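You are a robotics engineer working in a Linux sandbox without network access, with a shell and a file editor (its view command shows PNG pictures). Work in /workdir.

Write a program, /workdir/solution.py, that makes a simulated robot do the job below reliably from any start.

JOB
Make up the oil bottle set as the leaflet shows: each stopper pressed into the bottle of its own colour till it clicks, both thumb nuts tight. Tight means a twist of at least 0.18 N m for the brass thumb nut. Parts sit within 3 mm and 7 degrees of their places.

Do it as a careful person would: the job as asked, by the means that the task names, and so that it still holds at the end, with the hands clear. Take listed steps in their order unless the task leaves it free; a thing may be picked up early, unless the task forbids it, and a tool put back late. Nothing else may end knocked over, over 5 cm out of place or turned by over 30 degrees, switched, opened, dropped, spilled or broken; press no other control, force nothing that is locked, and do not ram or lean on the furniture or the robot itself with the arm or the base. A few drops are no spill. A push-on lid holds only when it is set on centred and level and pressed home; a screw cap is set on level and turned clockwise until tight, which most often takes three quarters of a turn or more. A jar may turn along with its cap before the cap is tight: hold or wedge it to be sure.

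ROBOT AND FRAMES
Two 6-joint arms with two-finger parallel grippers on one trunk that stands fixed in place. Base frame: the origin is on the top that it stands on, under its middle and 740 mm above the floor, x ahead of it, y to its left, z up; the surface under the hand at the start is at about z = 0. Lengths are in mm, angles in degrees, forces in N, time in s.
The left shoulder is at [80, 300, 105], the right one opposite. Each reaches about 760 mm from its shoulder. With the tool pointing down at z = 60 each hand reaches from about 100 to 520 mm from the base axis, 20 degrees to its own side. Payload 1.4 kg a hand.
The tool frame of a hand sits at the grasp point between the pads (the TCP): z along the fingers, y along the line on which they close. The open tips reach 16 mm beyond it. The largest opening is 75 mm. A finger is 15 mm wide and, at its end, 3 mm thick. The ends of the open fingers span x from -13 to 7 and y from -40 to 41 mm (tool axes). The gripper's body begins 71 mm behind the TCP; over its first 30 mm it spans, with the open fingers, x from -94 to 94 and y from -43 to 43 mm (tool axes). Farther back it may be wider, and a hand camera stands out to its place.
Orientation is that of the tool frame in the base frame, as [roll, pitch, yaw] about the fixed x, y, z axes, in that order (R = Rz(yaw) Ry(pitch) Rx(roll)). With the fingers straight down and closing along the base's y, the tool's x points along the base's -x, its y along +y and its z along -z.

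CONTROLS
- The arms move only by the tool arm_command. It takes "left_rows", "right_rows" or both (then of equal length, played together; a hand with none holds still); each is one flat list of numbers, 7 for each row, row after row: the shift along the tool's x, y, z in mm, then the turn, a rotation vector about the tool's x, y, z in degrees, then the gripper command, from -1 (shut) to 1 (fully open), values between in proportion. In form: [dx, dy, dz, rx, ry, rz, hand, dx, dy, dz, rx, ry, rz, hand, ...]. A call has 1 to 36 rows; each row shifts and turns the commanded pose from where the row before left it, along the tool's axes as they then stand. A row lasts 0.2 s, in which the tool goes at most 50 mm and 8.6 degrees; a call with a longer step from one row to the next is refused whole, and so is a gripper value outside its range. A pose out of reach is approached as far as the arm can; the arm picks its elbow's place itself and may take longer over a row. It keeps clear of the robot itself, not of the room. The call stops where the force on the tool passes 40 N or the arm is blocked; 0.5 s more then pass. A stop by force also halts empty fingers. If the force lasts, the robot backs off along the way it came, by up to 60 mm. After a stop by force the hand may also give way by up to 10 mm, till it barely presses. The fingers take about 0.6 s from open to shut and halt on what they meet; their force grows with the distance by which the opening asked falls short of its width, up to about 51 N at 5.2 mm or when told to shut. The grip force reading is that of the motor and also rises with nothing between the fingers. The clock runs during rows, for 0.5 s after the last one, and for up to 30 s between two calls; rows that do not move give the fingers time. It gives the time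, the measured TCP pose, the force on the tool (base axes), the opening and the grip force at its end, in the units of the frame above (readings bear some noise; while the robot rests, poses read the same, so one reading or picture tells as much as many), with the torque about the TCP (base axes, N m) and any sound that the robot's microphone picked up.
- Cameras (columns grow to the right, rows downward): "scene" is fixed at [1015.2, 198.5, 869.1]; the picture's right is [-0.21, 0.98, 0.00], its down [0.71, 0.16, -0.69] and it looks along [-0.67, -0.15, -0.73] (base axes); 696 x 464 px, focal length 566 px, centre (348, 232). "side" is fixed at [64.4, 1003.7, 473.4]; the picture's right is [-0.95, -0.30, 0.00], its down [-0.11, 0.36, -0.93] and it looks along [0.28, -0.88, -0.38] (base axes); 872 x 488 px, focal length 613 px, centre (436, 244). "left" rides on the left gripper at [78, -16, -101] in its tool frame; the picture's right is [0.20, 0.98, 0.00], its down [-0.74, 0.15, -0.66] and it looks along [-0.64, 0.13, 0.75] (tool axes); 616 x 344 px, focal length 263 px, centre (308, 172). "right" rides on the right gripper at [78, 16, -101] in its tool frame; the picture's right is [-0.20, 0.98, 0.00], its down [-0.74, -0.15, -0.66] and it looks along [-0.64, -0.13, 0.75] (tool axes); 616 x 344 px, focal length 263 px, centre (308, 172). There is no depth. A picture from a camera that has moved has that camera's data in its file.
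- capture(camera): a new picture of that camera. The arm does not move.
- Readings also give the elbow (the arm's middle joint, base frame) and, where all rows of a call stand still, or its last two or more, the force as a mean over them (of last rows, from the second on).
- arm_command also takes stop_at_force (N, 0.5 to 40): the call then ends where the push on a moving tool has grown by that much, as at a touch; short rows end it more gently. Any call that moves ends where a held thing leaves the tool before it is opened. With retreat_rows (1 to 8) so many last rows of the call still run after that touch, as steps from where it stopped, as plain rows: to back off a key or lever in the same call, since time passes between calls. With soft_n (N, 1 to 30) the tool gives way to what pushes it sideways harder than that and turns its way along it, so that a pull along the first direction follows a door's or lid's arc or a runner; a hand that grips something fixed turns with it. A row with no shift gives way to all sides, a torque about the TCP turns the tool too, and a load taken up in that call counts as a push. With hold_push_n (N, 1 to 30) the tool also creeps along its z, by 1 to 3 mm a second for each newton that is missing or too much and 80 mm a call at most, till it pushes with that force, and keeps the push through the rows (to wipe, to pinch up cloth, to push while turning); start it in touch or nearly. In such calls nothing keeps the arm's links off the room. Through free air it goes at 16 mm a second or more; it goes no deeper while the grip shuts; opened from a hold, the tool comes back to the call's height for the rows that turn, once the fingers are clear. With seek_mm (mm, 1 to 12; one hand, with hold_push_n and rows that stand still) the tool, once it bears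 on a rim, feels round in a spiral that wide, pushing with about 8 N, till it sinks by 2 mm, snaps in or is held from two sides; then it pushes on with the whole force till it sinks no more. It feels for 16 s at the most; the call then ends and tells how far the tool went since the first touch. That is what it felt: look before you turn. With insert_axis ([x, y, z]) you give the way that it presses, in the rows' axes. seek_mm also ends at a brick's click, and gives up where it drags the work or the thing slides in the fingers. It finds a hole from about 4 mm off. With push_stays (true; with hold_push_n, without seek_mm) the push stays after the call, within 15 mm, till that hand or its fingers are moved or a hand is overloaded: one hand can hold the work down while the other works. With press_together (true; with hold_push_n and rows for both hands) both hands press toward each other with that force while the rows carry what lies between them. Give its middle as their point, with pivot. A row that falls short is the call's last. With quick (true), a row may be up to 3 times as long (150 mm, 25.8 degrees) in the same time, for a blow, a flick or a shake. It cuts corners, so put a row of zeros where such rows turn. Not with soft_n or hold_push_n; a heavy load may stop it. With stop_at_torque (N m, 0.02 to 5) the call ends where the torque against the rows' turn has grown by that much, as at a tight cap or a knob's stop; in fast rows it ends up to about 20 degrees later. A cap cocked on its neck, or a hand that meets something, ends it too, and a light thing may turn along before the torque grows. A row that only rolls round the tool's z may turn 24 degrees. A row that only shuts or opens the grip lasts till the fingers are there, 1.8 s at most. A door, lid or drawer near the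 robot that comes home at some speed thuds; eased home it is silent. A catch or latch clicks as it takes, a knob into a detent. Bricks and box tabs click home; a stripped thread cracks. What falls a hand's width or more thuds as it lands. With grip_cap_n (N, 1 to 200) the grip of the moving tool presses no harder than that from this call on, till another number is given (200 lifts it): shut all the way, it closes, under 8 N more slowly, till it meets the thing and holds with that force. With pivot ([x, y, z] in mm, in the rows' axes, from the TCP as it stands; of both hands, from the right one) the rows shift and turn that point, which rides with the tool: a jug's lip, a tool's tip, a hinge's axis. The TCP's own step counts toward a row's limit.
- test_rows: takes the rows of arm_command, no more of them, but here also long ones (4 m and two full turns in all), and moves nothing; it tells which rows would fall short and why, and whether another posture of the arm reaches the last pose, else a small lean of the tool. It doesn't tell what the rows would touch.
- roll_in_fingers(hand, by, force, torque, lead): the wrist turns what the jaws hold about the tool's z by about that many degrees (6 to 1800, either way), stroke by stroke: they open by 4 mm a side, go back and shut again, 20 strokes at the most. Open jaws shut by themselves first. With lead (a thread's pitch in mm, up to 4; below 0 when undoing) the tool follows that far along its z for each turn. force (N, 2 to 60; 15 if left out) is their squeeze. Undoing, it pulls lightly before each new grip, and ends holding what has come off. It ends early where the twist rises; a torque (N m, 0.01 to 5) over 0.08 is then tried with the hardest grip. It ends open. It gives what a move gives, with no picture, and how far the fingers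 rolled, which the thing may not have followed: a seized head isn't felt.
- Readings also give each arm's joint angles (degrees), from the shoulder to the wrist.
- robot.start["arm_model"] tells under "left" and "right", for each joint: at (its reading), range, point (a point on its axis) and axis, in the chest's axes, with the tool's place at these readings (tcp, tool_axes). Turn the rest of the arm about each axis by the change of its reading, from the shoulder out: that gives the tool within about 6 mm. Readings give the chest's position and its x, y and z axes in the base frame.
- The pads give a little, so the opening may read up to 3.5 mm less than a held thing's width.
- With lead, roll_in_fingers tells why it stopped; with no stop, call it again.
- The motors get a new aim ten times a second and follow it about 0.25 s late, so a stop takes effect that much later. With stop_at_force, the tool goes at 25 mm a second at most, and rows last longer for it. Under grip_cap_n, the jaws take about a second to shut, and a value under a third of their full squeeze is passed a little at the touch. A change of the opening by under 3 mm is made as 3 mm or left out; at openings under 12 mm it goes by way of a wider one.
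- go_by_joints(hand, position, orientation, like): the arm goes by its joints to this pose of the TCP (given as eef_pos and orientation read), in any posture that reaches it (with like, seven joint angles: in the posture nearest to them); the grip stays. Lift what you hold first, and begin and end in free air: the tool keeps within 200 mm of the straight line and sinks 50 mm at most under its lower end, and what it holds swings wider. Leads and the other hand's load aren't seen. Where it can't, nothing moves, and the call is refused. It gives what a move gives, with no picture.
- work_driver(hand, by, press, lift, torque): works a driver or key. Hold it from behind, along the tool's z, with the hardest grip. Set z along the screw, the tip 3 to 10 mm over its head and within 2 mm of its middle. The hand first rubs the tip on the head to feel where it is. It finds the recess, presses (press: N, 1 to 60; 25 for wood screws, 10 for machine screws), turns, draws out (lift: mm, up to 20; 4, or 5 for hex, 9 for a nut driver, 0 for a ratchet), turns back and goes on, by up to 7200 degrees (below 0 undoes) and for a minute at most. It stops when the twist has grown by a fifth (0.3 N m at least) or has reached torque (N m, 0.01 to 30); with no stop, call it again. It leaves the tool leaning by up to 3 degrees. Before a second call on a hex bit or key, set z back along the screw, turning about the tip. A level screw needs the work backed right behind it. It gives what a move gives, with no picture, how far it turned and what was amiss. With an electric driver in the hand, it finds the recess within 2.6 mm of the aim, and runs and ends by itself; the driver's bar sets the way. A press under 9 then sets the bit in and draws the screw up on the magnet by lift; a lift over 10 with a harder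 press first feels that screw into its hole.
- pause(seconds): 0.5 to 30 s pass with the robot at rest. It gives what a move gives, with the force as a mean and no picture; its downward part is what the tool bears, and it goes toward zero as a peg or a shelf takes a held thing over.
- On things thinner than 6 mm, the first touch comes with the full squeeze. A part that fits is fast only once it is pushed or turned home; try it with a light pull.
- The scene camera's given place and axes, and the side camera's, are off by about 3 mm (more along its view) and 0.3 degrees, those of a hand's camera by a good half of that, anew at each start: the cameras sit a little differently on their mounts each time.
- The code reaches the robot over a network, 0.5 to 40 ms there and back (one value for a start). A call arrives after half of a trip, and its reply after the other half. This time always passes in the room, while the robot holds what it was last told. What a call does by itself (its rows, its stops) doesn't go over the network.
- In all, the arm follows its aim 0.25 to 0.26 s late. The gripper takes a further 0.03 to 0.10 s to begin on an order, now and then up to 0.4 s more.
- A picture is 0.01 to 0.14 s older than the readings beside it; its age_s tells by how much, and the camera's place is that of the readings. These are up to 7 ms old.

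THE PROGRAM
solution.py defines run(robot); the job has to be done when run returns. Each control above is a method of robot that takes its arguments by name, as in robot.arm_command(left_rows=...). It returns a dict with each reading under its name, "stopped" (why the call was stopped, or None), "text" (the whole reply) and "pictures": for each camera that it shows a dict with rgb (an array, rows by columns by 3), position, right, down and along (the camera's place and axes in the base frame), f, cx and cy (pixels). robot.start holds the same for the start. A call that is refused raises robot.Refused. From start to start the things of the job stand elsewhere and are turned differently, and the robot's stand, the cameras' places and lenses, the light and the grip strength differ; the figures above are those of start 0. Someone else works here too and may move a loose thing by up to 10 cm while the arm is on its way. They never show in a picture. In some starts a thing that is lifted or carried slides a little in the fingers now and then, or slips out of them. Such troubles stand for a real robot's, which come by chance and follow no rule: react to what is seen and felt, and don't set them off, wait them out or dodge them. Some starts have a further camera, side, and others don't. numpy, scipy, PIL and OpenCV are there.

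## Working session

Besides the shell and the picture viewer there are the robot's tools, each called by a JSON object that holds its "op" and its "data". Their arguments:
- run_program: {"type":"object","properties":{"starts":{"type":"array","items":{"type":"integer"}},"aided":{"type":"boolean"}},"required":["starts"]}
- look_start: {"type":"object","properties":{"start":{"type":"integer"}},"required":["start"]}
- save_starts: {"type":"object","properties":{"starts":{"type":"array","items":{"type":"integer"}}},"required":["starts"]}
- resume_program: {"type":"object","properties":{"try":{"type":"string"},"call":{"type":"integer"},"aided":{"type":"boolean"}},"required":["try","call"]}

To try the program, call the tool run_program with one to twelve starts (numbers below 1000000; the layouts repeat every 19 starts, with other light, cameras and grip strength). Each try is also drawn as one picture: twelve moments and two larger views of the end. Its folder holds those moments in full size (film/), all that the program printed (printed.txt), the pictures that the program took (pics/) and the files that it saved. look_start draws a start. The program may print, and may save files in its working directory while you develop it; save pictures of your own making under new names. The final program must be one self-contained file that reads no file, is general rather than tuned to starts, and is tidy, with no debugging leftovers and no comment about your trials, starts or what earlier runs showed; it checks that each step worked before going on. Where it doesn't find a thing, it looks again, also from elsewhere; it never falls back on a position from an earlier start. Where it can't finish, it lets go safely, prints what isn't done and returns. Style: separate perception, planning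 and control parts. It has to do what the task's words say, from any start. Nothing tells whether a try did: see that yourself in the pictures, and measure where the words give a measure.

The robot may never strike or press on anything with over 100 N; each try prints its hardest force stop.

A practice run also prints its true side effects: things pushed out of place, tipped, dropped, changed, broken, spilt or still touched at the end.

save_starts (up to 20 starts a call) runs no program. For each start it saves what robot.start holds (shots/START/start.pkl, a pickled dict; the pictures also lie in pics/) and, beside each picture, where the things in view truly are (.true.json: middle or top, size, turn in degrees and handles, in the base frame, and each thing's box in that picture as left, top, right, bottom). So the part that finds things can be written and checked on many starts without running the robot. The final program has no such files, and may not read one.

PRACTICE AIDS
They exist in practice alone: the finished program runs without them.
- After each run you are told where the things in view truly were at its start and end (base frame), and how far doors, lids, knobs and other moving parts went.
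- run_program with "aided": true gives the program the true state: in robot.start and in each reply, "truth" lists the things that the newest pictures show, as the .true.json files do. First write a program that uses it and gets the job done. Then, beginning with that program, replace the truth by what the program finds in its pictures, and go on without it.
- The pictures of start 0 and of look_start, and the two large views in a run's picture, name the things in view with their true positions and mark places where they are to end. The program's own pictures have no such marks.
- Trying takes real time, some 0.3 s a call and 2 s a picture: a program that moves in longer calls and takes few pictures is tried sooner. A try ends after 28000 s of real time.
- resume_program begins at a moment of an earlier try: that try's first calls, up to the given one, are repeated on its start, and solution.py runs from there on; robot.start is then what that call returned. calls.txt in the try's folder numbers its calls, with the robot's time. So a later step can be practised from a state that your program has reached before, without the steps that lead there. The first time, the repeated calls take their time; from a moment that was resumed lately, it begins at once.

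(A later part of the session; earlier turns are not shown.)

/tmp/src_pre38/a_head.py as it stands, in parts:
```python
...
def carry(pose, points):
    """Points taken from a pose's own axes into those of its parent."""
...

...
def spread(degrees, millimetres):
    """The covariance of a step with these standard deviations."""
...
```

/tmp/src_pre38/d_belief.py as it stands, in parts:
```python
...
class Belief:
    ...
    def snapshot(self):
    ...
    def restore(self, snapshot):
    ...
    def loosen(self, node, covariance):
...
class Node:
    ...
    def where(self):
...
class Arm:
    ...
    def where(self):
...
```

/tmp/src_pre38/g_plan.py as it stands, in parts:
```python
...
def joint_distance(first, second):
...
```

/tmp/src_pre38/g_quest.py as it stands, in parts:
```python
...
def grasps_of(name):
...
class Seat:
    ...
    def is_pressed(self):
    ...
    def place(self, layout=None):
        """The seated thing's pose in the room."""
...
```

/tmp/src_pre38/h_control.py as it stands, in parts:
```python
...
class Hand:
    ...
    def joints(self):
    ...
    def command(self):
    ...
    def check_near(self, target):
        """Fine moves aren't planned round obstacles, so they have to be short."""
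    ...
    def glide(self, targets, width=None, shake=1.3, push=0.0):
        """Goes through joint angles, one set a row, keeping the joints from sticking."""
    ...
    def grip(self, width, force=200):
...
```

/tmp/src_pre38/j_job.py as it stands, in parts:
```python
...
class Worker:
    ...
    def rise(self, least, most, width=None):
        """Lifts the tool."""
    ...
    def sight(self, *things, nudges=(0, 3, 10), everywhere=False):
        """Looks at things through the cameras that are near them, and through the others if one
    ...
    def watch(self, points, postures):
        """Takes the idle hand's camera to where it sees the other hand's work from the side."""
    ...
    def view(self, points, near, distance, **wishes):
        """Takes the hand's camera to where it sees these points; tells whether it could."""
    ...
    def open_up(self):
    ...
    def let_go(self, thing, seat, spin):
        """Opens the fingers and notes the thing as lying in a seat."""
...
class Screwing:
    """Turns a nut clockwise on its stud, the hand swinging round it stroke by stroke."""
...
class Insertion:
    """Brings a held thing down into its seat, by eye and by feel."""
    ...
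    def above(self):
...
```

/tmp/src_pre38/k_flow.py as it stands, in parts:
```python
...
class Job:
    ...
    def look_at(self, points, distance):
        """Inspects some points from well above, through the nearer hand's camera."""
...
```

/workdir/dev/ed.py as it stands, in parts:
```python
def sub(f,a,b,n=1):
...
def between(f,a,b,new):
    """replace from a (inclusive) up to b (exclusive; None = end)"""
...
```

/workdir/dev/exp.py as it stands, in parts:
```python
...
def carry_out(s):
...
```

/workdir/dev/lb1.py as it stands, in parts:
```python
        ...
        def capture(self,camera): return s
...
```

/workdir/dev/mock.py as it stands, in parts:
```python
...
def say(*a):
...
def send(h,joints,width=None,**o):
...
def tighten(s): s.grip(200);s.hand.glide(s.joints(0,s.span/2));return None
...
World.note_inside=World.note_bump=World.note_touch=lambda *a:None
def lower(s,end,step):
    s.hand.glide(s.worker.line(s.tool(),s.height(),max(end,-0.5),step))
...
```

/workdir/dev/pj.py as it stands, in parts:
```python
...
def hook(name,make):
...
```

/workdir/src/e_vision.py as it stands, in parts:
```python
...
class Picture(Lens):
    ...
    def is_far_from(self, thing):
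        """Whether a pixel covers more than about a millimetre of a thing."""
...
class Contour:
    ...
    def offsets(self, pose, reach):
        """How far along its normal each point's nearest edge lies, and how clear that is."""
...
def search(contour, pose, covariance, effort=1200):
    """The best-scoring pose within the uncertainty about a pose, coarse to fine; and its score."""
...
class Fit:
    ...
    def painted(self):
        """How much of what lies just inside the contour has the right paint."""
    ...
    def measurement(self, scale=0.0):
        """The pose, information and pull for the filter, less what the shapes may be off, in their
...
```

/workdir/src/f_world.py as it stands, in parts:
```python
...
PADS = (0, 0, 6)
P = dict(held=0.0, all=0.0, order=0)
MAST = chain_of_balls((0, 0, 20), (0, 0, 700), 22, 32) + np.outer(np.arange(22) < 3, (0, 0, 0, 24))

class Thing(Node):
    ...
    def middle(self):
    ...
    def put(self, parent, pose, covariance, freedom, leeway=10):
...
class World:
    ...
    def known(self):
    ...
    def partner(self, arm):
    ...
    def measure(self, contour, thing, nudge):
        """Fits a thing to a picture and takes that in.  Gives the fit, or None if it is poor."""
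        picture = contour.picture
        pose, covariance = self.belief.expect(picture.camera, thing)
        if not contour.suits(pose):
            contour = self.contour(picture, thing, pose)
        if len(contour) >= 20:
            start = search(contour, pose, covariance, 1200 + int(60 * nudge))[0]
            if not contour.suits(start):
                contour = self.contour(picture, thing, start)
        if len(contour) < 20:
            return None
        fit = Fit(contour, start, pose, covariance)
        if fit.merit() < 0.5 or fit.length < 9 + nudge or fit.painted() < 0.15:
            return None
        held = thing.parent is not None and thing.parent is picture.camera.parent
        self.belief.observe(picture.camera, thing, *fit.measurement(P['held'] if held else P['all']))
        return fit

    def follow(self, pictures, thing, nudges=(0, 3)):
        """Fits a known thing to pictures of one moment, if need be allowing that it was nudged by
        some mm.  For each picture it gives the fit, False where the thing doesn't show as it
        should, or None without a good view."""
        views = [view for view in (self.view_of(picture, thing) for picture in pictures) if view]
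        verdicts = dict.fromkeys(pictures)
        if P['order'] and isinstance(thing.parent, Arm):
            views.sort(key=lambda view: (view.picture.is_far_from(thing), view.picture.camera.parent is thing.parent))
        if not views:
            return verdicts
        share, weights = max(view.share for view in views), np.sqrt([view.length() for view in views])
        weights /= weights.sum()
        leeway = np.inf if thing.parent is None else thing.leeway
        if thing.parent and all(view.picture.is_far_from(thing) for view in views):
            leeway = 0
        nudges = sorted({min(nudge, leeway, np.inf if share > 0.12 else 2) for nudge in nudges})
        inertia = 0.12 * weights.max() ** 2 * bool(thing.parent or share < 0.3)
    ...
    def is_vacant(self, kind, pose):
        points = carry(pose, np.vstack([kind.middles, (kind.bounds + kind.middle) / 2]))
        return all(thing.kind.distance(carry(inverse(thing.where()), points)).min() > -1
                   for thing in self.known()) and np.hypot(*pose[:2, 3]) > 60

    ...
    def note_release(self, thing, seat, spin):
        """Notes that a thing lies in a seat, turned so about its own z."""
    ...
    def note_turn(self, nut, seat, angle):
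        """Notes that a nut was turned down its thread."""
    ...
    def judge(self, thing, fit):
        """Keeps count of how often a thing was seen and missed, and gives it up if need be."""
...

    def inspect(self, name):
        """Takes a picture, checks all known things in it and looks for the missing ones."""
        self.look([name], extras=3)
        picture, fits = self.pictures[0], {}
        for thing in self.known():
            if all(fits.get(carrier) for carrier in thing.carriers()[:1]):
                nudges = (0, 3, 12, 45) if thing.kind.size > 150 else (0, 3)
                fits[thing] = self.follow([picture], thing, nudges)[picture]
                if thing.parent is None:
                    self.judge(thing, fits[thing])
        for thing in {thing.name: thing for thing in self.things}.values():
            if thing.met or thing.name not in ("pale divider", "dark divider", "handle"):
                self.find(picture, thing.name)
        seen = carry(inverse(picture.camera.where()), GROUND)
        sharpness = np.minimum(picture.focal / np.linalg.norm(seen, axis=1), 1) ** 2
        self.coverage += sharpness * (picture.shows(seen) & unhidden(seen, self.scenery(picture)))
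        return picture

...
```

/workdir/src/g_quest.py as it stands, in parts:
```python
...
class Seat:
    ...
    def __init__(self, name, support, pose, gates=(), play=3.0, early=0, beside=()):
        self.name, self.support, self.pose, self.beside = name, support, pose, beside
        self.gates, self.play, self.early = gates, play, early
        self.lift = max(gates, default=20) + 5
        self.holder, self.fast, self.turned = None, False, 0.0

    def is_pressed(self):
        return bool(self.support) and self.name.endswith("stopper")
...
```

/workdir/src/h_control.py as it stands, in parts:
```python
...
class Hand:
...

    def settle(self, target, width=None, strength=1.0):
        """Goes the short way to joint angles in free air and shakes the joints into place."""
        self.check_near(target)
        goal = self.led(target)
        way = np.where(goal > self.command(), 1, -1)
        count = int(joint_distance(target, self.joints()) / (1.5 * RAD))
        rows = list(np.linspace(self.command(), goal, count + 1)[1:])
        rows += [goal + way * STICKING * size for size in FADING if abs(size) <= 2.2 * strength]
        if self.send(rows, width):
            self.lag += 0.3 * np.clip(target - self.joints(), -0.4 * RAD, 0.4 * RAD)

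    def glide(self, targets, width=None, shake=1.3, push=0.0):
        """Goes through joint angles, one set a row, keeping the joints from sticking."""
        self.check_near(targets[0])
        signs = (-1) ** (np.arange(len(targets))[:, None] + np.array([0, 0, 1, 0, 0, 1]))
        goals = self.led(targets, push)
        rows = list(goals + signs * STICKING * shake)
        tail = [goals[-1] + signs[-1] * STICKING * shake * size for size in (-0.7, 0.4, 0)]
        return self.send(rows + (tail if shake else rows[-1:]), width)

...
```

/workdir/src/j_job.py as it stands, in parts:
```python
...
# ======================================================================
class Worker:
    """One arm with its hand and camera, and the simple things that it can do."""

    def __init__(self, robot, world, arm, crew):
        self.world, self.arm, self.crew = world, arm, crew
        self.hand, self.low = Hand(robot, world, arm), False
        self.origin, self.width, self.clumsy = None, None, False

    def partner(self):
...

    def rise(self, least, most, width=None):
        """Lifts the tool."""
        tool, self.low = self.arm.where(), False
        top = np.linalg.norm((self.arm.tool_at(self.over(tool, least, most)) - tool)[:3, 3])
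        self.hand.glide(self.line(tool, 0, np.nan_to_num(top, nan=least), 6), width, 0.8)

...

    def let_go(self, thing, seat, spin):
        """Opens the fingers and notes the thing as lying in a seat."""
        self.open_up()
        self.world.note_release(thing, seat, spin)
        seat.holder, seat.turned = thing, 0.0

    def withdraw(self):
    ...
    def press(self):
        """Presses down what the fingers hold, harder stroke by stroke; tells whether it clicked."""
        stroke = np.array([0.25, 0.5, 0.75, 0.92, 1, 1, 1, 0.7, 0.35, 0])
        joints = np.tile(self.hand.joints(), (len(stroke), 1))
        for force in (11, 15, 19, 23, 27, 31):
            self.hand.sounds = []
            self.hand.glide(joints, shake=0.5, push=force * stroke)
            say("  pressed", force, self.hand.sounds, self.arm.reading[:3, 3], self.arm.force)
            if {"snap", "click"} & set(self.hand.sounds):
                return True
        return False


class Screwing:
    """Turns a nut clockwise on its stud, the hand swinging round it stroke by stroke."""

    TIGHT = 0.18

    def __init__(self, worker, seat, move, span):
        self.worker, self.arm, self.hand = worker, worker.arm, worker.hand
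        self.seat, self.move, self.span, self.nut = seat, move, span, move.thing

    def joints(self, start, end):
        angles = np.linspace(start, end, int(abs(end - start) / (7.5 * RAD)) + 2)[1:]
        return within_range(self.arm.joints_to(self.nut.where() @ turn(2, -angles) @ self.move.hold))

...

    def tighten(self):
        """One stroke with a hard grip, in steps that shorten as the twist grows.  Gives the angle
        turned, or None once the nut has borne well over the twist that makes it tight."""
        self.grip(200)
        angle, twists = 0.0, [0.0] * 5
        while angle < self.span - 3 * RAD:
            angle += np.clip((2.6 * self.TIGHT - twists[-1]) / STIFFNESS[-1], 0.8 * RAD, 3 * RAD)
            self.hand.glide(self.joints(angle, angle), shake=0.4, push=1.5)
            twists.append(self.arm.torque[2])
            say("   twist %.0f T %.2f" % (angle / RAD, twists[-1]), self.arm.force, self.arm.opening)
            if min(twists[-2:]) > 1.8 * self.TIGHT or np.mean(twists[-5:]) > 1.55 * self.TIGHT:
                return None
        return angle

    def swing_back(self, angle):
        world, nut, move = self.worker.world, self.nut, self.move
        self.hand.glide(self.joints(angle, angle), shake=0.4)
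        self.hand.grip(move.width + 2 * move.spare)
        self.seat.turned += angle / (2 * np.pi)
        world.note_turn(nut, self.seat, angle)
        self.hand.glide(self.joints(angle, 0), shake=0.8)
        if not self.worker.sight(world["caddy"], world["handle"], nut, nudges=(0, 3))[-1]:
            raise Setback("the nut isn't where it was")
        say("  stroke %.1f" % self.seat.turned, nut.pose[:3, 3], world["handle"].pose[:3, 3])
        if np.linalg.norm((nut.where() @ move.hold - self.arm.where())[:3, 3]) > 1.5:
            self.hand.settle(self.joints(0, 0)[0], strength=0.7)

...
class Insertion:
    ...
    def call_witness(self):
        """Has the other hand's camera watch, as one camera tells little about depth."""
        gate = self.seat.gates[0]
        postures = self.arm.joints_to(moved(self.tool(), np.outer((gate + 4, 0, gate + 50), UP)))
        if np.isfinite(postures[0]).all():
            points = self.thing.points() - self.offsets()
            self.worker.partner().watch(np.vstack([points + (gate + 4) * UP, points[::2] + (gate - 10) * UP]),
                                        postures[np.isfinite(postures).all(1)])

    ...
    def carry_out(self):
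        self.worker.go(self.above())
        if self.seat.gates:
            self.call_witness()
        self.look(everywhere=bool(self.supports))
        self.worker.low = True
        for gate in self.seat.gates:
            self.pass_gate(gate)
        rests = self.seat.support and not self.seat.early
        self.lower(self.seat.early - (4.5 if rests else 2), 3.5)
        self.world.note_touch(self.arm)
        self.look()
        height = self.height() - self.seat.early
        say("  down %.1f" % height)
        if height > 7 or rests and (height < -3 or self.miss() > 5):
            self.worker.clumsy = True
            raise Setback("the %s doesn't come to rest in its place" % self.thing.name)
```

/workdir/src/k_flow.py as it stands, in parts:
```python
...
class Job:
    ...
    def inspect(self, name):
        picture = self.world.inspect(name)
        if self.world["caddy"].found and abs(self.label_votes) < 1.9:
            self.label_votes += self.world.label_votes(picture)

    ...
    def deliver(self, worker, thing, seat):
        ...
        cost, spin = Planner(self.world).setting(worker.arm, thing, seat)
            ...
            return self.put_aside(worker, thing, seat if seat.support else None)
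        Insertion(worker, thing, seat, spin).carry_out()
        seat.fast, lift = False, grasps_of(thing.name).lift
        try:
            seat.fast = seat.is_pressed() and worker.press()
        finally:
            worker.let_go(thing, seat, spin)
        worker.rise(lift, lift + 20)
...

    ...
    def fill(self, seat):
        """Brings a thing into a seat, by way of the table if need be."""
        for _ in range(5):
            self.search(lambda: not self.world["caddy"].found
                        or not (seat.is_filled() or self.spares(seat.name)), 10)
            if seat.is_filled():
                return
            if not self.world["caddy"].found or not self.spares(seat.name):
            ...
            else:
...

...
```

```bash
cd /workdir; cat src/d_belief.py; cat dev/pj.py; cat dev/build.py
```

```text
# ======================================================================
# Perception: what is known about the arms, the cameras and the things
# ======================================================================
class Belief:
    """One Kalman filter over the errors of all poses."""

    def __init__(self):
        self.covariance = np.zeros((0, 0))
        self.nodes = []

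    def enrol(self, node, covariance):
        start = len(self.covariance)
        self.covariance = block_diag(self.covariance, covariance)
        self.nodes.append(node)
        return slice(start, len(self.covariance))

    def between(self, first, second):
        """The second node's pose in the first's axes (None: the room's), and its derivative."""
        pose, change = second.locate()
        if first is None:
            return pose, change
        base, base_change = first.locate()
        pose = inverse(base) @ pose
        return pose, change - adjoint(inverse(pose)) @ base_change

    def expect(self, first, second):
        """The second node's pose in the first's axes, and its covariance."""
        pose, change = self.between(first, second)
        return pose, change @ self.covariance @ change.T

    def observe(self, first, second, pose, information, pull=np.zeros(6)):
        """Takes in a measured pose of the second node in the first's axes.  A step x from
        that pose costs x information x / 2 - pull x."""
        total = np.zeros(len(self.covariance))
        for _ in range(3):
            now, change = self.between(first, second)
            shared = self.covariance @ change.T
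            gain = shared @ np.linalg.inv(np.eye(6) + information @ change @ shared)
            step = gain @ (pull - information @ (step_between(pose, now) - change @ total)) - total
            total += step
            for node in self.nodes:
                node.correct(step[node.slot])
            if np.abs(change @ step)[:3].max() < 0.3 * RAD:
                break
        self.covariance -= gain @ information @ shared.T
        self.covariance = (self.covariance + self.covariance.T) / 2

    def snapshot(self):
        return self.covariance.copy(), [dict(vars(node)) for node in self.nodes]

    def restore(self, snapshot):
        self.covariance = snapshot[0].copy()
        for node, state in zip(self.nodes, snapshot[1]):
            vars(node).update(state)

    def loosen(self, node, covariance):
        self.covariance[node.slot, node.slot] += covariance

    def reset(self, node, parent, pose, covariance):
        node.parent, node.pose = parent, pose
        self.covariance[node.slot] = self.covariance[:, node.slot] = 0
        self.loosen(node, covariance)

    def recast(self, node, change):
        """Moves a node's own axes by a pose."""
        node.pose, back = node.pose @ change, adjoint(inverse(change))
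        self.covariance[node.slot] = back @ self.covariance[node.slot]
        self.covariance[:, node.slot] = self.covariance[:, node.slot] @ back.T
        node.freedom = back @ node.freedom @ back.T

    def hand_over(self, node, parent):
        """From now on the node rides on this parent."""
        node.pose, change = self.between(parent, node)
        node.parent = parent
        self.covariance[node.slot] = change @ self.covariance
        self.covariance[:, node.slot] = self.covariance @ change.T


class Node:
    """A pose in the filter.  It rides on its parent, or stands in the room."""

    def __init__(self, belief, parent, pose, covariance):
        self.belief, self.parent, self.pose = belief, parent, pose
        self.slot = belief.enrol(self, covariance)

    def locate(self):
        """The pose in the room, and its derivative by the filter's state."""
        if self.parent is None:
            pose, change = self.pose, np.zeros((6, len(self.belief.covariance)))
        else:
            pose, change = self.parent.locate()
            pose, change = pose @ self.pose, adjoint(inverse(self.pose)) @ change
        change[:, self.slot] += np.eye(6)
        return pose, change

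    def where(self):
        return self.pose if self.parent is None else self.parent.where() @ self.pose

    def correct(self, step):
        if step.any():
            self.pose = nudged(self.pose, step)


class Arm:
    """An arm's readings, and by how much its tool truly lies off them.

    The errors are, six of each: the joints' zeros, their sag under weight, the base's pose, the
    joints' slack (which changes as they move) and the tool's slack.  The readings are about right
    for the tool's place in the middle of its reach, so the base's shift offsets the zeros there."""

    MIDDLE = np.array([0, 20, -8, -12, 0, 0]) * RAD
    ZERO = np.array([1.5, 1.0, 0.7, 3.0, 2.5, 2.5]) * RAD
    SAG = np.array([0, 0.06, 0.11, 0.26, 0.7, 0]) * RAD
    BASE = np.array([0, -0.8 * RAD, 0, 0, 0, 2.5])
    SLACK = np.r_[np.array([0.1, 0.1, 0.1, 0.15, 0.2, 0.25]) * RAD, [0.05 * RAD] * 3, [0.7] * 3]

    def __init__(self, belief, name, readings):
        self.belief, self.name, self.side = belief, name, SIDES[name]
        self.errors, offsets = np.r_[np.zeros(6), self.SAG, self.BASE, np.zeros(12)], np.eye(30)
        offsets[15:18, :6] = -(tool_pose(self.side, self.MIDDLE)[:3, :3]
                               @ joint_effects(self.side, self.MIDDLE)[3:])
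        self.prior = offsets @ block_diag(np.diag(np.r_[self.ZERO, 0.6 * self.SAG] ** 2),
                                          spread(0.35, 3), np.diag(self.SLACK ** 2)) @ offsets.T
        self.slot = belief.enrol(self, self.prior)
        self.joints = self.memo = None
        self.read(readings)

    def read(self, readings):
        """Takes in new readings; the slack is the less known the farther the joints went."""
        value = {key[len(self.name) + 1:]: item for key, item in readings.items()
                 if key.startswith(self.name + "_")}
        joints = (np.array(value["joint angles"])[[0, 1, 3, 4, 5, 6]] - (0, 0, 90, 90, 90, 0)) * RAD
        joints *= (-self.side, 1, 1, 1, self.side, self.side)
        if self.joints is not None:
            way = np.linalg.norm(joints - self.joints) / RAD
            self.unsettle(way / 40 + min(way, 2) / 25)
        self.joints, self.memo = joints, None
        self.reading = frame(Rotation.from_euler("xyz", value["orientation"], degrees=True)
                             .as_matrix(), value["eef_pos"])
        self.opening, self.force = value["opening"], np.array(value["force"])
        self.torque = np.array(value["wrist_torque"])

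    def unsettle(self, amount):
        kept = np.exp(-amount)
        slack = slice(self.slot.start + 18, self.slot.stop)
        self.errors[18:] *= kept
        self.belief.covariance[slack] *= kept
        self.belief.covariance[:, slack] *= kept
        self.belief.covariance[slack, slack] += np.diag(self.SLACK ** 2) * (1 - kept ** 2)
        self.memo = None

    def strain(self, millimetres):
        """Allows for the links' giving way to a push by about so much."""
        tool = slice(self.slot.start + 24, self.slot.stop)
        self.belief.covariance[tool, tool] += level_spread(
            self.where(), millimetres / 6, np.array([0.5, 0.5, 1]) * millimetres)

    def bent(self, joints):
        """The true angles at these readings."""
        zero, sag, _, slack, _ = self.errors.reshape(5, 6)
        return joints + zero + sag * weight_torques(self.side, joints) + slack

    def base(self):
        return nudged(shift(300), self.errors[12:18]) @ shift(-300)

    def tool_at(self, joints):
        return nudged(self.base() @ tool_pose(self.side, self.bent(joints)), self.errors[24:])

    def joints_to(self, pose):
        """The readings at which the tool truly has this pose."""
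        pose = inverse(self.base()) @ pose @ inverse(nudged(np.eye(4), self.errors[24:]))
        true = joints = joints_for(self.side, pose)
        for _ in range(2):
            known = np.nan_to_num(joints)
            joints = true + known - self.bent(known)
        return joints

    def where(self):
        if self.memo is None:
            self.memo = (self.tool_at(self.joints) @ inverse(tool_pose(self.side, self.joints))
                         @ self.reading)
        return self.memo

    def locate(self):
        pose = self.where()
        effects = joint_effects(self.side, self.bent(self.joints))
        change = np.zeros((6, len(self.belief.covariance)))
        change[:, self.slot] = np.hstack([
            effects, effects * weight_torques(self.side, self.joints),
            adjoint(inverse(pose) @ shift(300)), effects, np.eye(6)])
        return pose, change

    def correct(self, step):
        self.errors, self.memo = self.errors + step, None
from dbg import *
exec(open('/workdir/dev/cfg.py').read())
exec(open('/workdir/dev/exp.py').read())
_complete=Job.complete
def complete(job,seat):
    i=job.seats.index(seat)
    if S.get('last')!=i: save_state(job,str(i));S['last']=i
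    _complete(job,seat)
Job.complete=complete
_survey=Job.survey
def survey(job):
    S['w']=job.world;S['job']=job;_survey(job);save_state(job,'s');S['logging']=True
    if not MOVE: job.place_caddy=lambda:None
Job.survey=survey
if STEPS is not None: Job.open_seats=lambda job:[job.seats[i] for i in STEPS if not job.seats[i].is_done()]
def run(robot):
    robot=wrap(robot);lib.run(robot)
    for c in robot.start['pictures']: robot.capture(camera=c)
    say('END')

depth=[0];EV=open('events2.pk','wb') if os.path.exists('/workdir/solution.py') and '/runs/' in os.getcwd() else None
ix=lambda t:None if t is None else S['w'].things.index(t)
def st(s): return S['job'].seats.index(s) if s in S['job'].seats else ('spot',s.name,s.pose)
def hook(name,make):
    f=getattr(World,name)
    def g(s,*a,**kw):
        if not depth[0] and S.get('logging') and EV: pickle.dump(make(s,*a,**kw),EV);EV.flush()
        depth[0]+=1
        try: return f(s,*a,**kw)
        finally: depth[0]-=1
    setattr(World,name,g)
hook('read',lambda s,r:('read',S['r'].n))
hook('look',lambda s,n,*f,**kw:('look',S['r'].n+1,n,[ix(t) for t in f],kw))
hook('inspect',lambda s,n:('inspect',S['r'].n+1,n))
hook('recheck',lambda s,n,t,*a:('recheck2',S['r'].n+1,n,ix(t),a))
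hook('judge',lambda s,t,f:('judge',ix(t)))
hook('lose',lambda s,t:('lose',ix(t)))
hook('note_grasp',lambda s,a,t,h:('grasp',a.name,ix(t),h))
hook('note_release',lambda s,t,seat,spin:('release',ix(t),st(seat),spin))
hook('note_inside',lambda s,t,seat:('inside',ix(t),st(seat)))
hook('note_bump',lambda s,t,seat:('bump',ix(t),st(seat)))
hook('note_touch',lambda s,a:('touch',a.name))
hook('note_turn',lambda s,t,seat,a:('turn',ix(t),st(seat),a))
"""builds solution.py from src/"""
import glob,sys,re
parts=[]
for f in sorted(glob.glob('/workdir/src/[a-z]_*.py')):
    parts.append(''.join(l for l in open(f) if not l.lstrip().startswith('say(')).strip('\n'))
text='\n\n\n'.join(parts)+'\n'
compile(text,'solution.py','exec')
out=sys.argv[1] if len(sys.argv)>1 else '/workdir/solution.py'
open(out,'w').write(text)
print(len(text.split('\n')),'lines;',sum(len(l)>100 for l in text.split('\n')),'long')
```

```bash
cd /workdir; cp -r src /tmp/src_pre39; cp dev/exp.py /tmp/exp038.py; cat dev/ed.py; sed -n 1,110p src/a_head.py | head -40; grep -n "STUDS\|THREAD" src/b_shapes.py; grep -n "def is_far_from" -A4 src/e_vision.py; grep -n "def measurement" -A16 src/e_vision.py; sed -n 1,80p dev/dbg.py
```

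```text
def sub(f,a,b,n=1):
    f='/workdir/src/'+f.replace('.py','')+'.py' if '/' not in f else f
    s=open(f).read();assert s.count(a)>=1,(f,a);open(f,'w').write(s.replace(a,b) if n==0 else s.replace(a,b,n))
def between(f,a,b,new):
    """replace from a (inclusive) up to b (exclusive; None = end)"""
    f='/workdir/src/'+f.replace('.py','')+'.py' if '/' not in f else f
    s=open(f).read();i=s.index(a);j=len(s) if b is None else s.index(b,i+len(a));open(f,'w').write(s[:i]+new+s[j:])
"""Makes up the oil bottle set."""
import collections
import contextlib
import functools
import itertools
import re

import cv2
import numpy as np
from scipy.linalg import block_diag
from scipy.sparse.csgraph import dijkstra
from scipy.spatial import ConvexHull
from scipy.spatial.distance import cdist
from scipy.spatial.transform import Rotation

# ======================================================================
# Geometry
# ======================================================================
RAD = np.pi / 180
UP = np.array([0.0, 0.0, 1.0])


def unit(v):
    v = np.asarray(v, float)
    return v / np.maximum(np.linalg.norm(v, axis=-1, keepdims=True), 1e-12)


def dot(a, b):
    return (a * b).sum(-1)


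def rot(vector):
    return Rotation.from_rotvec(np.array(vector, float)).as_matrix()


def rotvec(matrix):
    return Rotation.from_matrix(matrix).as_rotvec()


def frame(rotation=None, place=(0, 0, 0)):
182:STUDS = (-82, 82)
183:THREAD_PITCH, THREAD_LENGTH = 1.0, 6.8
192:    for x in STUDS:
307:    *[block(9, 10.5, 0, 184.2, 0, x) for x in STUDS], *[disc(3, 184, 209, x) for x in STUDS]],
313:KINDS["handle"] = Kind(bar_shape((192, 22, 12), STUDS, 4, "oak"), [block(96, 11, 0, 12)],
65:    def is_far_from(self, thing):
66-        """Whether a pixel covers more than about a millimetre of a thing."""
67-        return np.linalg.norm(thing.middle() - self.camera.where()[:3, 3]) > 1.1 * self.focal
68-
69-    def tones(self):
296:    def measurement(self, scale=0.0):
297-        """The pose, information and pull for the filter, less what the shapes may be off, in their
298-        places and by so much of their size."""
299-        sight = np.r_[np.zeros(3), self.contour.points.mean(0) - inverse(self.pose)[:3, 3]]
300-        doubt = spread(0.1, 0.15) + np.outer(sight, sight) * scale ** 2
301-        soften = np.linalg.inv(np.eye(6) + self.information @ doubt)
302-        return self.pose, soften @ self.information, soften @ self.pull
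303-
304-
305-class Camera(Node):
306-    """A camera that is fixed in the room or rides on an arm."""
307-
308-    def __init__(self, belief, data, arm=None):
309-        axes = np.array([data["right"], data["down"], data["along"]]).T
310-        pose = frame(Rotation.from_matrix(axes).as_matrix(), data["position"])
311-        if arm:
312-            super().__init__(belief, arm, inverse(arm.reading) @ pose, spread(0.2, 1.8))
from dv import *
import lib,os
from rec import Recorder
T0=time.time();S={'w':None,'r':None}
def fm(a): return '['+' '.join('%.1f'%v for v in a)+']' if isinstance(a,np.ndarray) else str(a)
def say(*a):
    if not a: return
    with open('say.txt','a') as f: f.write('%d #%d p%d '%(time.time()-T0,S['r'].n,S['w'].pictures_taken if S['w'] else 0)+' '.join(fm(x) for x in a)+'\n')
lib.say=say;lib.DEG=DEG
_look=World.look
def look(s,names,*focus,**k):
    S['w']=s;r=_look(s,names,*focus,**k);os.makedirs('ov',exist_ok=True)
    for i,p in enumerate(s.pictures):
        it=[];n=s.pictures_taken-len(names)+1+i;R=[s.verdicts[t].get(p) for t in focus]
        for t,f in zip(focus,R):
            T=s.belief.between(p.camera,t)[0];it.append((Contour(p,t.kind.shape,T,s.scenery(p,[t])),T,(0,255,255) if f else (255,0,0)))
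        im=overlay(p,it,2);cv2.putText(im,'p%d '%n+' '.join('%s %s'%(t.name,'%.2f'%f.matched if f else f) for t,f in zip(focus,R)),(5,22),0,.7,(255,255,0),2)
        cv2.imwrite('ov/%d.jpg'%n,im[...,::-1],[1,85])
    return r
World.look=look
def wrap(robot):
    S['r']=Recorder(robot);return S['r']
def save_state(k,name):
    r=k.world.robot;k.world.robot=None;pic=k.world.pictures;k.world.pictures=[];k.world.verdicts={}
    for h in k.crew.values(): h.hand.robot=None
    kinds=[t.kind for t in k.world.things]
    for t in k.world.things: t.kind=None
    pickle.dump(k,open(f'state_{r.n}_{name}.pkl','wb'))
    for t,x in zip(k.world.things,kinds): t.kind=x
    k.world.robot=r;k.world.pictures=pic
    for h in k.crew.values(): h.hand.robot=r
def load_state(path,r):
    k=pickle.load(open(path,'rb'));k.world.robot=r;r.n=int(os.path.basename(path).split('_')[1]);S['w']=k.world;k.world.pictures=[]
    for t in k.world.things: t.kind=KINDS[t.name]
    for h in k.crew.values(): h.hand.robot=r
    return k
def tr(key):
    return [(t['centre'],t['yaw'],t['tilt']) for t in S['r'].truth or [] if key in t['name']]
```

```bash
cd /workdir; cat > /tmp/e1.py <<'EOF'
import sys; sys.path.insert(0,'/workdir/dev')
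from ed import *
sub('f_world','P = dict(held=0.0, all=0.0, order=0)\n','')
sub('f_world',"fit.measurement(P['held'] if held else P['all'])","fit.measurement(0.02 * held)")
sub('f_world',"""        if P['order'] and isinstance(thing.parent, Arm):
            views.sort(key=lambda view: (view.picture.is_far_from(thing), view.picture.camera.parent is thing.parent))
""","""        if isinstance(thing.parent, Arm):
            views.sort(key=lambda view: (view.picture.is_far_from(thing),
                                         view.picture.camera.parent is thing.parent))
""")
# seat hypothesis
sub('f_world','''    def inspect(self, name):
        """Takes a picture, checks all known things in it and looks for the missing ones."""
''','''    def find_in_seat(self, picture, seat):
        """Tries whether a missing thing lies in the seat to which it was last brought."""
        thing, before = seat.holder, self.belief.snapshot()
        self.note_release(thing, seat, seat.spin)
        self.note_turn(thing, seat, 2 * np.pi * seat.turned)
        self.belief.loosen(thing, spread(0, (0, 0, 2.5)))
        fit = not picture.is_far_from(thing) and self.follow([picture], thing, (0, 1))[picture]
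        say("in seat?", thing.name, fit and (round(fit.matched, 2), round(fit.painted(), 2)))
        if not (fit and fit.matched > 0.7 and fit.painted() > 0.35):
            self.belief.restore(before)

    def inspect(self, name, seats=()):
        """Takes a picture, checks all known things in it and looks for the missing ones, in the
        seats and on the table."""
''')
sub('f_world','''                    self.judge(thing, fits[thing])
        for thing in {''','''                    self.judge(thing, fits[thing])
        for seat in seats:
            if seat.is_in_doubt() and fits.get(self["caddy"]) and seat.support in self.known():
                self.find_in_seat(picture, seat)
        for thing in {''')
sub('f_world','''        points = carry(pose, np.vstack([kind.middles, (kind.bounds + kind.middle) / 2]))
        return all(''','''        points = carry(pose, np.vstack([kind.middles, (kind.bounds + kind.middle) / 2]))
        points = np.vstack([points, (*carry(pose, kind.middle)[:2], 4)])
        return all(''')
sub('g_quest','''        self.holder, self.fast, self.turned = None, False, 0.0

''','''        self.assign(None, None)

    def assign(self, thing, spin):
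        """Notes which thing is brought here, and how it is turned about its own z."""
        self.holder, self.spin, self.fast, self.turned = thing, spin, False, 0.0

    def is_in_doubt(self):
        """Whether the thing that was brought here has been lost from sight."""
        return bool(self.holder and not self.holder.found)

''')
sub('j_job','''    def let_go(self, thing, seat, spin):
        """Opens the fingers and notes the thing as lying in a seat."""
        self.open_up()
        self.world.note_release(thing, seat, spin)
        seat.holder, seat.turned = thing, 0.0
''','''    def let_go(self, seat):
        """Opens the fingers and notes the thing as lying in its seat."""
        self.open_up()
        self.world.note_release(seat.holder, seat, seat.spin)
''')
sub('k_flow','''        Insertion(worker, thing, seat, spin).carry_out()
        seat.fast, lift = False, grasps_of(thing.name).lift
''','''        Insertion(worker, thing, seat, spin).carry_out()
        lift = grasps_of(thing.name).lift
''')
sub('k_flow','worker.let_go(thing, seat, spin)','worker.let_go(seat)')
sub('j_job','''        self.worker.go(self.above())
        if self.seat.gates:''','''        self.worker.go(self.above())
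        self.seat.assign(self.thing, self.spin)
        if self.seat.gates:''')
sub('k_flow','picture = self.world.inspect(name)','picture = self.world.inspect(name, self.seats)')
sub('k_flow','''        for _ in range(5):
            self.search(''','''        for _ in range(5):
            for distance in (200, 260):
                if seat.is_in_doubt() and seat.support in self.world.known():
                    self.look_at(carry(seat.place(), seat.holder.kind.bounds), distance)
            self.search(''')
sub('j_job','''        if np.isfinite(postures[0]).all():
            points''','''        if self.seat.is_pressed():
            pressing = self.hand.led(np.nan_to_num(postures[1]), PRESSES[-1])
            postures = np.vstack([postures, pressing + 0 * postures[1]])
        if np.isfinite(postures[0]).all():
            points''')
sub('j_job','for force in (11, 15, 19, 23, 27, 31):','for force in PRESSES:')
sub('j_job','''class Worker:''','''PRESSES = (11, 15, 19, 23, 27, 31)


class Worker:''')
# nut
between('h_control','    def settle(self','    def glide(self','''    def shaken(self, goal, strength):
        """Rows that shake the joints round a goal, less and less."""
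        way = np.where(goal > self.command(), 1, -1)
        return [goal + way * STICKING * size for size in FADING if abs(size) <= 2.2 * strength]

    def settle(self, target, strength=1.0):
        """Goes the short way to joint angles in free air and shakes the joints into place."""
        self.check_near(target)
        goal = self.led(target)
        count = int(joint_distance(target, self.joints()) / (1.5 * RAD))
        rows = list(np.linspace(self.command(), goal, count + 1)[1:])
        if self.send(rows + self.shaken(goal, strength)):
            self.lag += 0.3 * np.clip(target - self.joints(), -0.4 * RAD, 0.4 * RAD)

    def twist(self, target, push):
        """Strains toward joint angles, and gives the clockwise twist that the hand then bears.
        Shaking takes most of the joints' friction out of that reading."""
        self.check_near(target)
        goal = self.led(target, push)
        self.send([goal] + self.shaken(goal, 0.55) + [goal] * 2)
        return self.arm.torque[2]

''')
between('j_job','    def tighten(self):','    def swing_back','''    def tighten(self):
        """One stroke with a hard grip, in short steps, bearing down so that the caddy stays put.
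        Gives the angle turned, or None once the nut has borne well over the twist that makes it
        tight: briefly a lot more, or somewhat more for long."""
        self.grip(200)
        angle, strained, twists = 0.0, 0.0, [0.0] * 4
        while angle < self.span - 3 * RAD:
            step = (3 if twists[-1] < 0.7 * self.TIGHT else 1.5) * RAD
            angle += step
            twists.append(self.hand.twist(self.joints(angle, angle)[0], self.PUSH))
            say("   twist %.1f T %.2f" % (angle / RAD, twists[-1]), self.arm.force, probe(self))
            borne = np.mean(twists[-4:]) / self.TIGHT
            strained += step * (borne > 1.25)
            if borne > 1.7 or min(twists[-2:]) > 2.3 * self.TIGHT or strained > 30 * RAD:
                return None
        return angle

''')
sub('j_job','    TIGHT = 0.18\n','    TIGHT, PUSH = 0.18, 8.0\n')
sub('j_job','''    def rise(self, least, most, width=None):''','''    def rise(self, least, most):''')
sub('j_job','''nan=least), 6), width, 0.8)''','''nan=least), 6), shake=0.8)''')
sub('h_control','def glide(self, targets, width=None, shake=1.3, push=0.0):','def glide(self, targets, shake=1.3, push=0.0):')
sub('h_control','return self.send(rows + (tail if shake else rows[-1:]), width)','self.send(rows + tail)')
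EOF
python /tmp/e1.py; grep -n "glide(\|settle(" src/*.py dev/mock.py | cut -c1-150; grep -n "def note_turn" -A6 src/f_world.py; grep -n "inspect\|let_go" dev/*.py | cut -c1-170
```

```text
src/d_belief.py:136:            self.unsettle(way / 40 + min(way, 2) / 25)
src/d_belief.py:143:    def unsettle(self, amount):
src/h_control.py:104:    def settle(self, target, strength=1.0):
src/h_control.py:121:    def glide(self, targets, shake=1.3, push=0.0):
src/j_job.py:59:        self.hand.settle(self.line(tool, height + 1, height, 9)[-1])
src/j_job.py:65:        self.hand.glide(self.line(tool, 0, np.nan_to_num(top, nan=least), 6), shake=0.8)
src/j_job.py:139:        hand.glide(self.line(tool(), lift - 4, 0, 4), shake=1.0)
src/j_job.py:142:            hand.settle(self.line(tool(), 1, 0, 9)[-1], strength=0.7)
src/j_job.py:172:        self.hand.glide(self.hand.joints()[None], shake=0.7)
src/j_job.py:202:            self.hand.glide(joints, shake=0.5, push=force * stroke)
src/j_job.py:230:        self.hand.glide(self.joints(0, self.span), shake=0.4, push=1.5)
src/j_job.py:252:        self.hand.glide(self.joints(angle, angle), shake=0.4)
src/j_job.py:256:        self.hand.glide(self.joints(angle, 0), shake=0.8)
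src/j_job.py:261:            self.hand.settle(self.joints(0, 0)[0], strength=0.7)
src/j_job.py:326:        self.hand.glide(self.worker.line(self.tool(), self.height(), end, step))
dev/mock.py:64:def tighten(s): s.grip(200);s.hand.glide(s.joints(0,s.span/2));return None
dev/mock.py:68:    s.hand.glide(s.worker.line(s.tool(),s.height(),max(end,-0.5),step))
419:    def note_turn(self, nut, seat, angle):
420-        """Notes that a nut was turned down its thread."""
421-        left = nut.pose[2, 3] - seat.pose[2, 3] + THREAD_LENGTH
422-        nut.pose = nut.pose @ shift(z=-np.clip(left, 0, THREAD_PITCH * angle / (2 * np.pi)))
423-        self.belief.loosen(nut, spread(0, (0, 0, 0.3)))
424-
425-    def judge(self, thing, fit):
dev/det1.py:23:            R.cur=e;p=w.inspect(cam);log.append(len(w.known()))
dev/e1.py:285:            worker.let_go(thing, seat, spin)
dev/e1.py:363:                self.inspect(name)
dev/ev_old.py:23:hook(World,'inspect',lambda s,n:('inspect',F.i+1,n))
dev/ev_old.py:28:hook(Worker,'let_go',lambda s,t,seat,spin:('release',ix(t),st(seat),spin),True,False)
dev/fs2.py:2:import inspect
dev/fs2.py:21:PAR={k:{a:b.default for a,b in inspect.signature(getattr(lib,k+'_shape')).parameters.items() if a!='paint'} for k in {n.kind for n in things}}
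dev/lay.py:11:        if c in w.cameras: w.inspect(c)
dev/mock.py:59:def inspect(j,name):
dev/mock.py:63:Job.inspect=inspect;Job.survey=lambda j:j.look_round();Worker.press=lambda k:True
dev/pj.py:34:hook('inspect',lambda s,n:('inspect',S['r'].n+1,n))
dev/pr1.py:8:        if c in w.cameras: w.inspect(c)
dev/pr2.py:12:            if c in w.cameras: w.inspect(c)
dev/pr2.py:19:                if c in w.cameras: w.inspect(c)
dev/pr4.py:11:        if c in w.cameras: w.inspect(c)
dev/sh.py:34:        if F.L[i]['name']=='capture': F.i=i-1;w.inspect(F.L[i]['kw']['camera'])
dev/sh.py:47:        if e[0] in('read','look','inspect'): truth=F.L[e[1]]['r'].get('truth') or truth
dev/sh.py:59:        elif e[0]=='inspect': F.i=e[1]-1;w.inspect(e[2])
dev/z4.py:9:            F.i=i-1;name=L[i]['kw']['camera'];w.inspect(name)
```

```bash
cd /workdir; cat > /tmp/e2.py <<'EOF'
import sys; sys.path.insert(0,'/workdir/dev')
from ed import *
between('j_job','        if self.seat.is_pressed():\n            pressing','    def lower(','''        if not np.isfinite(postures[0]).all():
            return
        postures = postures[np.isfinite(postures).all(1)]
        if self.seat.is_pressed():
            postures = np.vstack([postures, self.hand.led(postures[:2], PRESSES[-1])])
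        points = self.thing.points() - self.offsets()
        points = np.vstack([points + (gate + 4) * UP, points[::2] + (gate - 10) * UP])
        self.worker.partner().watch(points, postures)

''')
sub('/workdir/dev/pj.py',"hook('inspect',lambda s,n:(","hook('inspect',lambda s,n,*a:(")
sub('/workdir/dev/dbg.py',"lib.say=say;","lib.say=say;lib.probe=lambda s:'';")
EOF
python /tmp/e2.py; sed -n 50,100p dev/mock.py; cat > dev/exp.py <<'EOF'
def nut_truth(s):
    S['r'].capture(camera=s.arm.name);tr_=S['r'].truth or []
    n=[t for t in tr_ if 'nut' in t['name']];c=[t for t in tr_ if 'caddy' in t['name']]
    n=min(n,key=lambda t:np.linalg.norm(t['centre']-s.nut.middle())) if n else None
    return (n['yaw'],n['centre'][2]) if n else None,c[0]['yaw'] if c else None
lib.probe=nut_truth
_tighten=Screwing.tighten
def tighten(s):
    a=_tighten(s)
    if a is None:
        h=s.hand;goal=h.command();h.send(h.shaken(goal,1)+[goal]*2);say('   T3 %.2f'%s.arm.torque[2],nut_truth(s))
    return a
Screwing.tighten=tighten
EOF
```

```text
    M['travel']=True
    try: _tr(h,*a,**k)
    finally: M['travel']=False
Hand.travel=travel
_ap=Worker.approach
def approach(k,move): M['at']=move.thing;return _ap(k,move)
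Worker.approach=approach
def look(w,names,*focus,**k): w.pictures_taken+=len(names);w.pictures=[None];return [t not in M['hidden'] and FIT for t in focus]
World.look=look;World.recheck=lambda w,n,t,e=2:bool(look(w,[n],t))
def inspect(j,name):
    j.world.pictures_taken+=1
    for t in j.world.things:
        if not t.found and t in M['hidden']: t.put(None,M['hidden'].pop(t),spread(1,1),spread(1,1))
Job.inspect=inspect;Job.survey=lambda j:j.look_round();Worker.press=lambda k:True
def tighten(s): s.grip(200);s.hand.glide(s.joints(0,s.span/2));return None
Screwing.tighten=tighten
World.note_inside=World.note_bump=World.note_touch=lambda *a:None
def lower(s,end,step):
    s.hand.glide(s.worker.line(s.tool(),s.height(),max(end,-0.5),step))
Insertion.lower=lower
def make(i,seed):
    job=Job(Rb(pickle.load(open(f'/workdir/shots/{i}/start.pkl','rb'))));w=job.world;M.update(job=job,rows=0,hidden={});LOG.clear()
    for a in w.arms.values(): a.joints=parking(a.side);a.reading=tool_pose(a.side,a.joints);a.errors*=0;a.memo=None;job.crew[a].hand.aim=a.reading.copy()
    for n,T in layout(i,seed): [t for t in w.named(n) if not t.found][0].put(None,T,spread(1,1),spread(1,1))
    for n,c in (('pale divider','rack'),('dark divider','rack'),('handle','rest')):
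        if w[n].found and w[c].found: w.belief.hand_over(w[n],w[c])
    job.unfold=lambda:None
    return job
def one(a):
    t0=time.process_time();job=make(*a[:2])
    if len(a)>2: exec(open('/workdir/dev/mishap.py').read(),globals());mishap(job,*a[2:])
    try: job.perform();job.attempt(job.leave)
    except Exception:
        import traceback;say('SETBACK CRASH',traceback.format_exc()[-600:])
    os.makedirs('/tmp/mock',exist_ok=True);open('/tmp/mock/%s.txt'%'_'.join(map(str,a)),'w').write('\n'.join(l for l in LOG if not l.startswith('  ') and not l.startswith('gripped')))
    C=collections.Counter(l[8:58] if l.startswith('SETB') else l.split()[0] for l in LOG if l.startswith(('SETB','!!','winding')))
    moves=[l.split() for l in LOG if l.startswith('== ') and 'fasten' not in l]
    return '%s %s %.0fs %dmin moves %d worst %.0f %s'%(a,'ok' if not job.open_seats() else 'FAIL '+job.open_seats()[0].name,time.process_time()-t0,M['rows']/300,len(moves),max([float(m[m.index('to')-1]) for m in moves],default=0),dict(C) or '')
if __name__=='__main__':
    import multiprocessing as mp
    with mp.Pool(2,maxtasksperchild=1) as p:
        for r in p.imap(one,eval(sys.argv[1])): print(r,flush=True)
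```

```bash
cd /workdir; cat solution.py; timeout 500 python dev/mock.py "[(4,1),(7,2)]" 2>&1 | tail -5
```

```text
import sys; sys.path.insert(0,'/workdir/dev')
from pj import run
(4, 1) ok 101s 31min moves 21 worst 23 
(7, 2) ok 55s 31min moves 20 worst 12 
```

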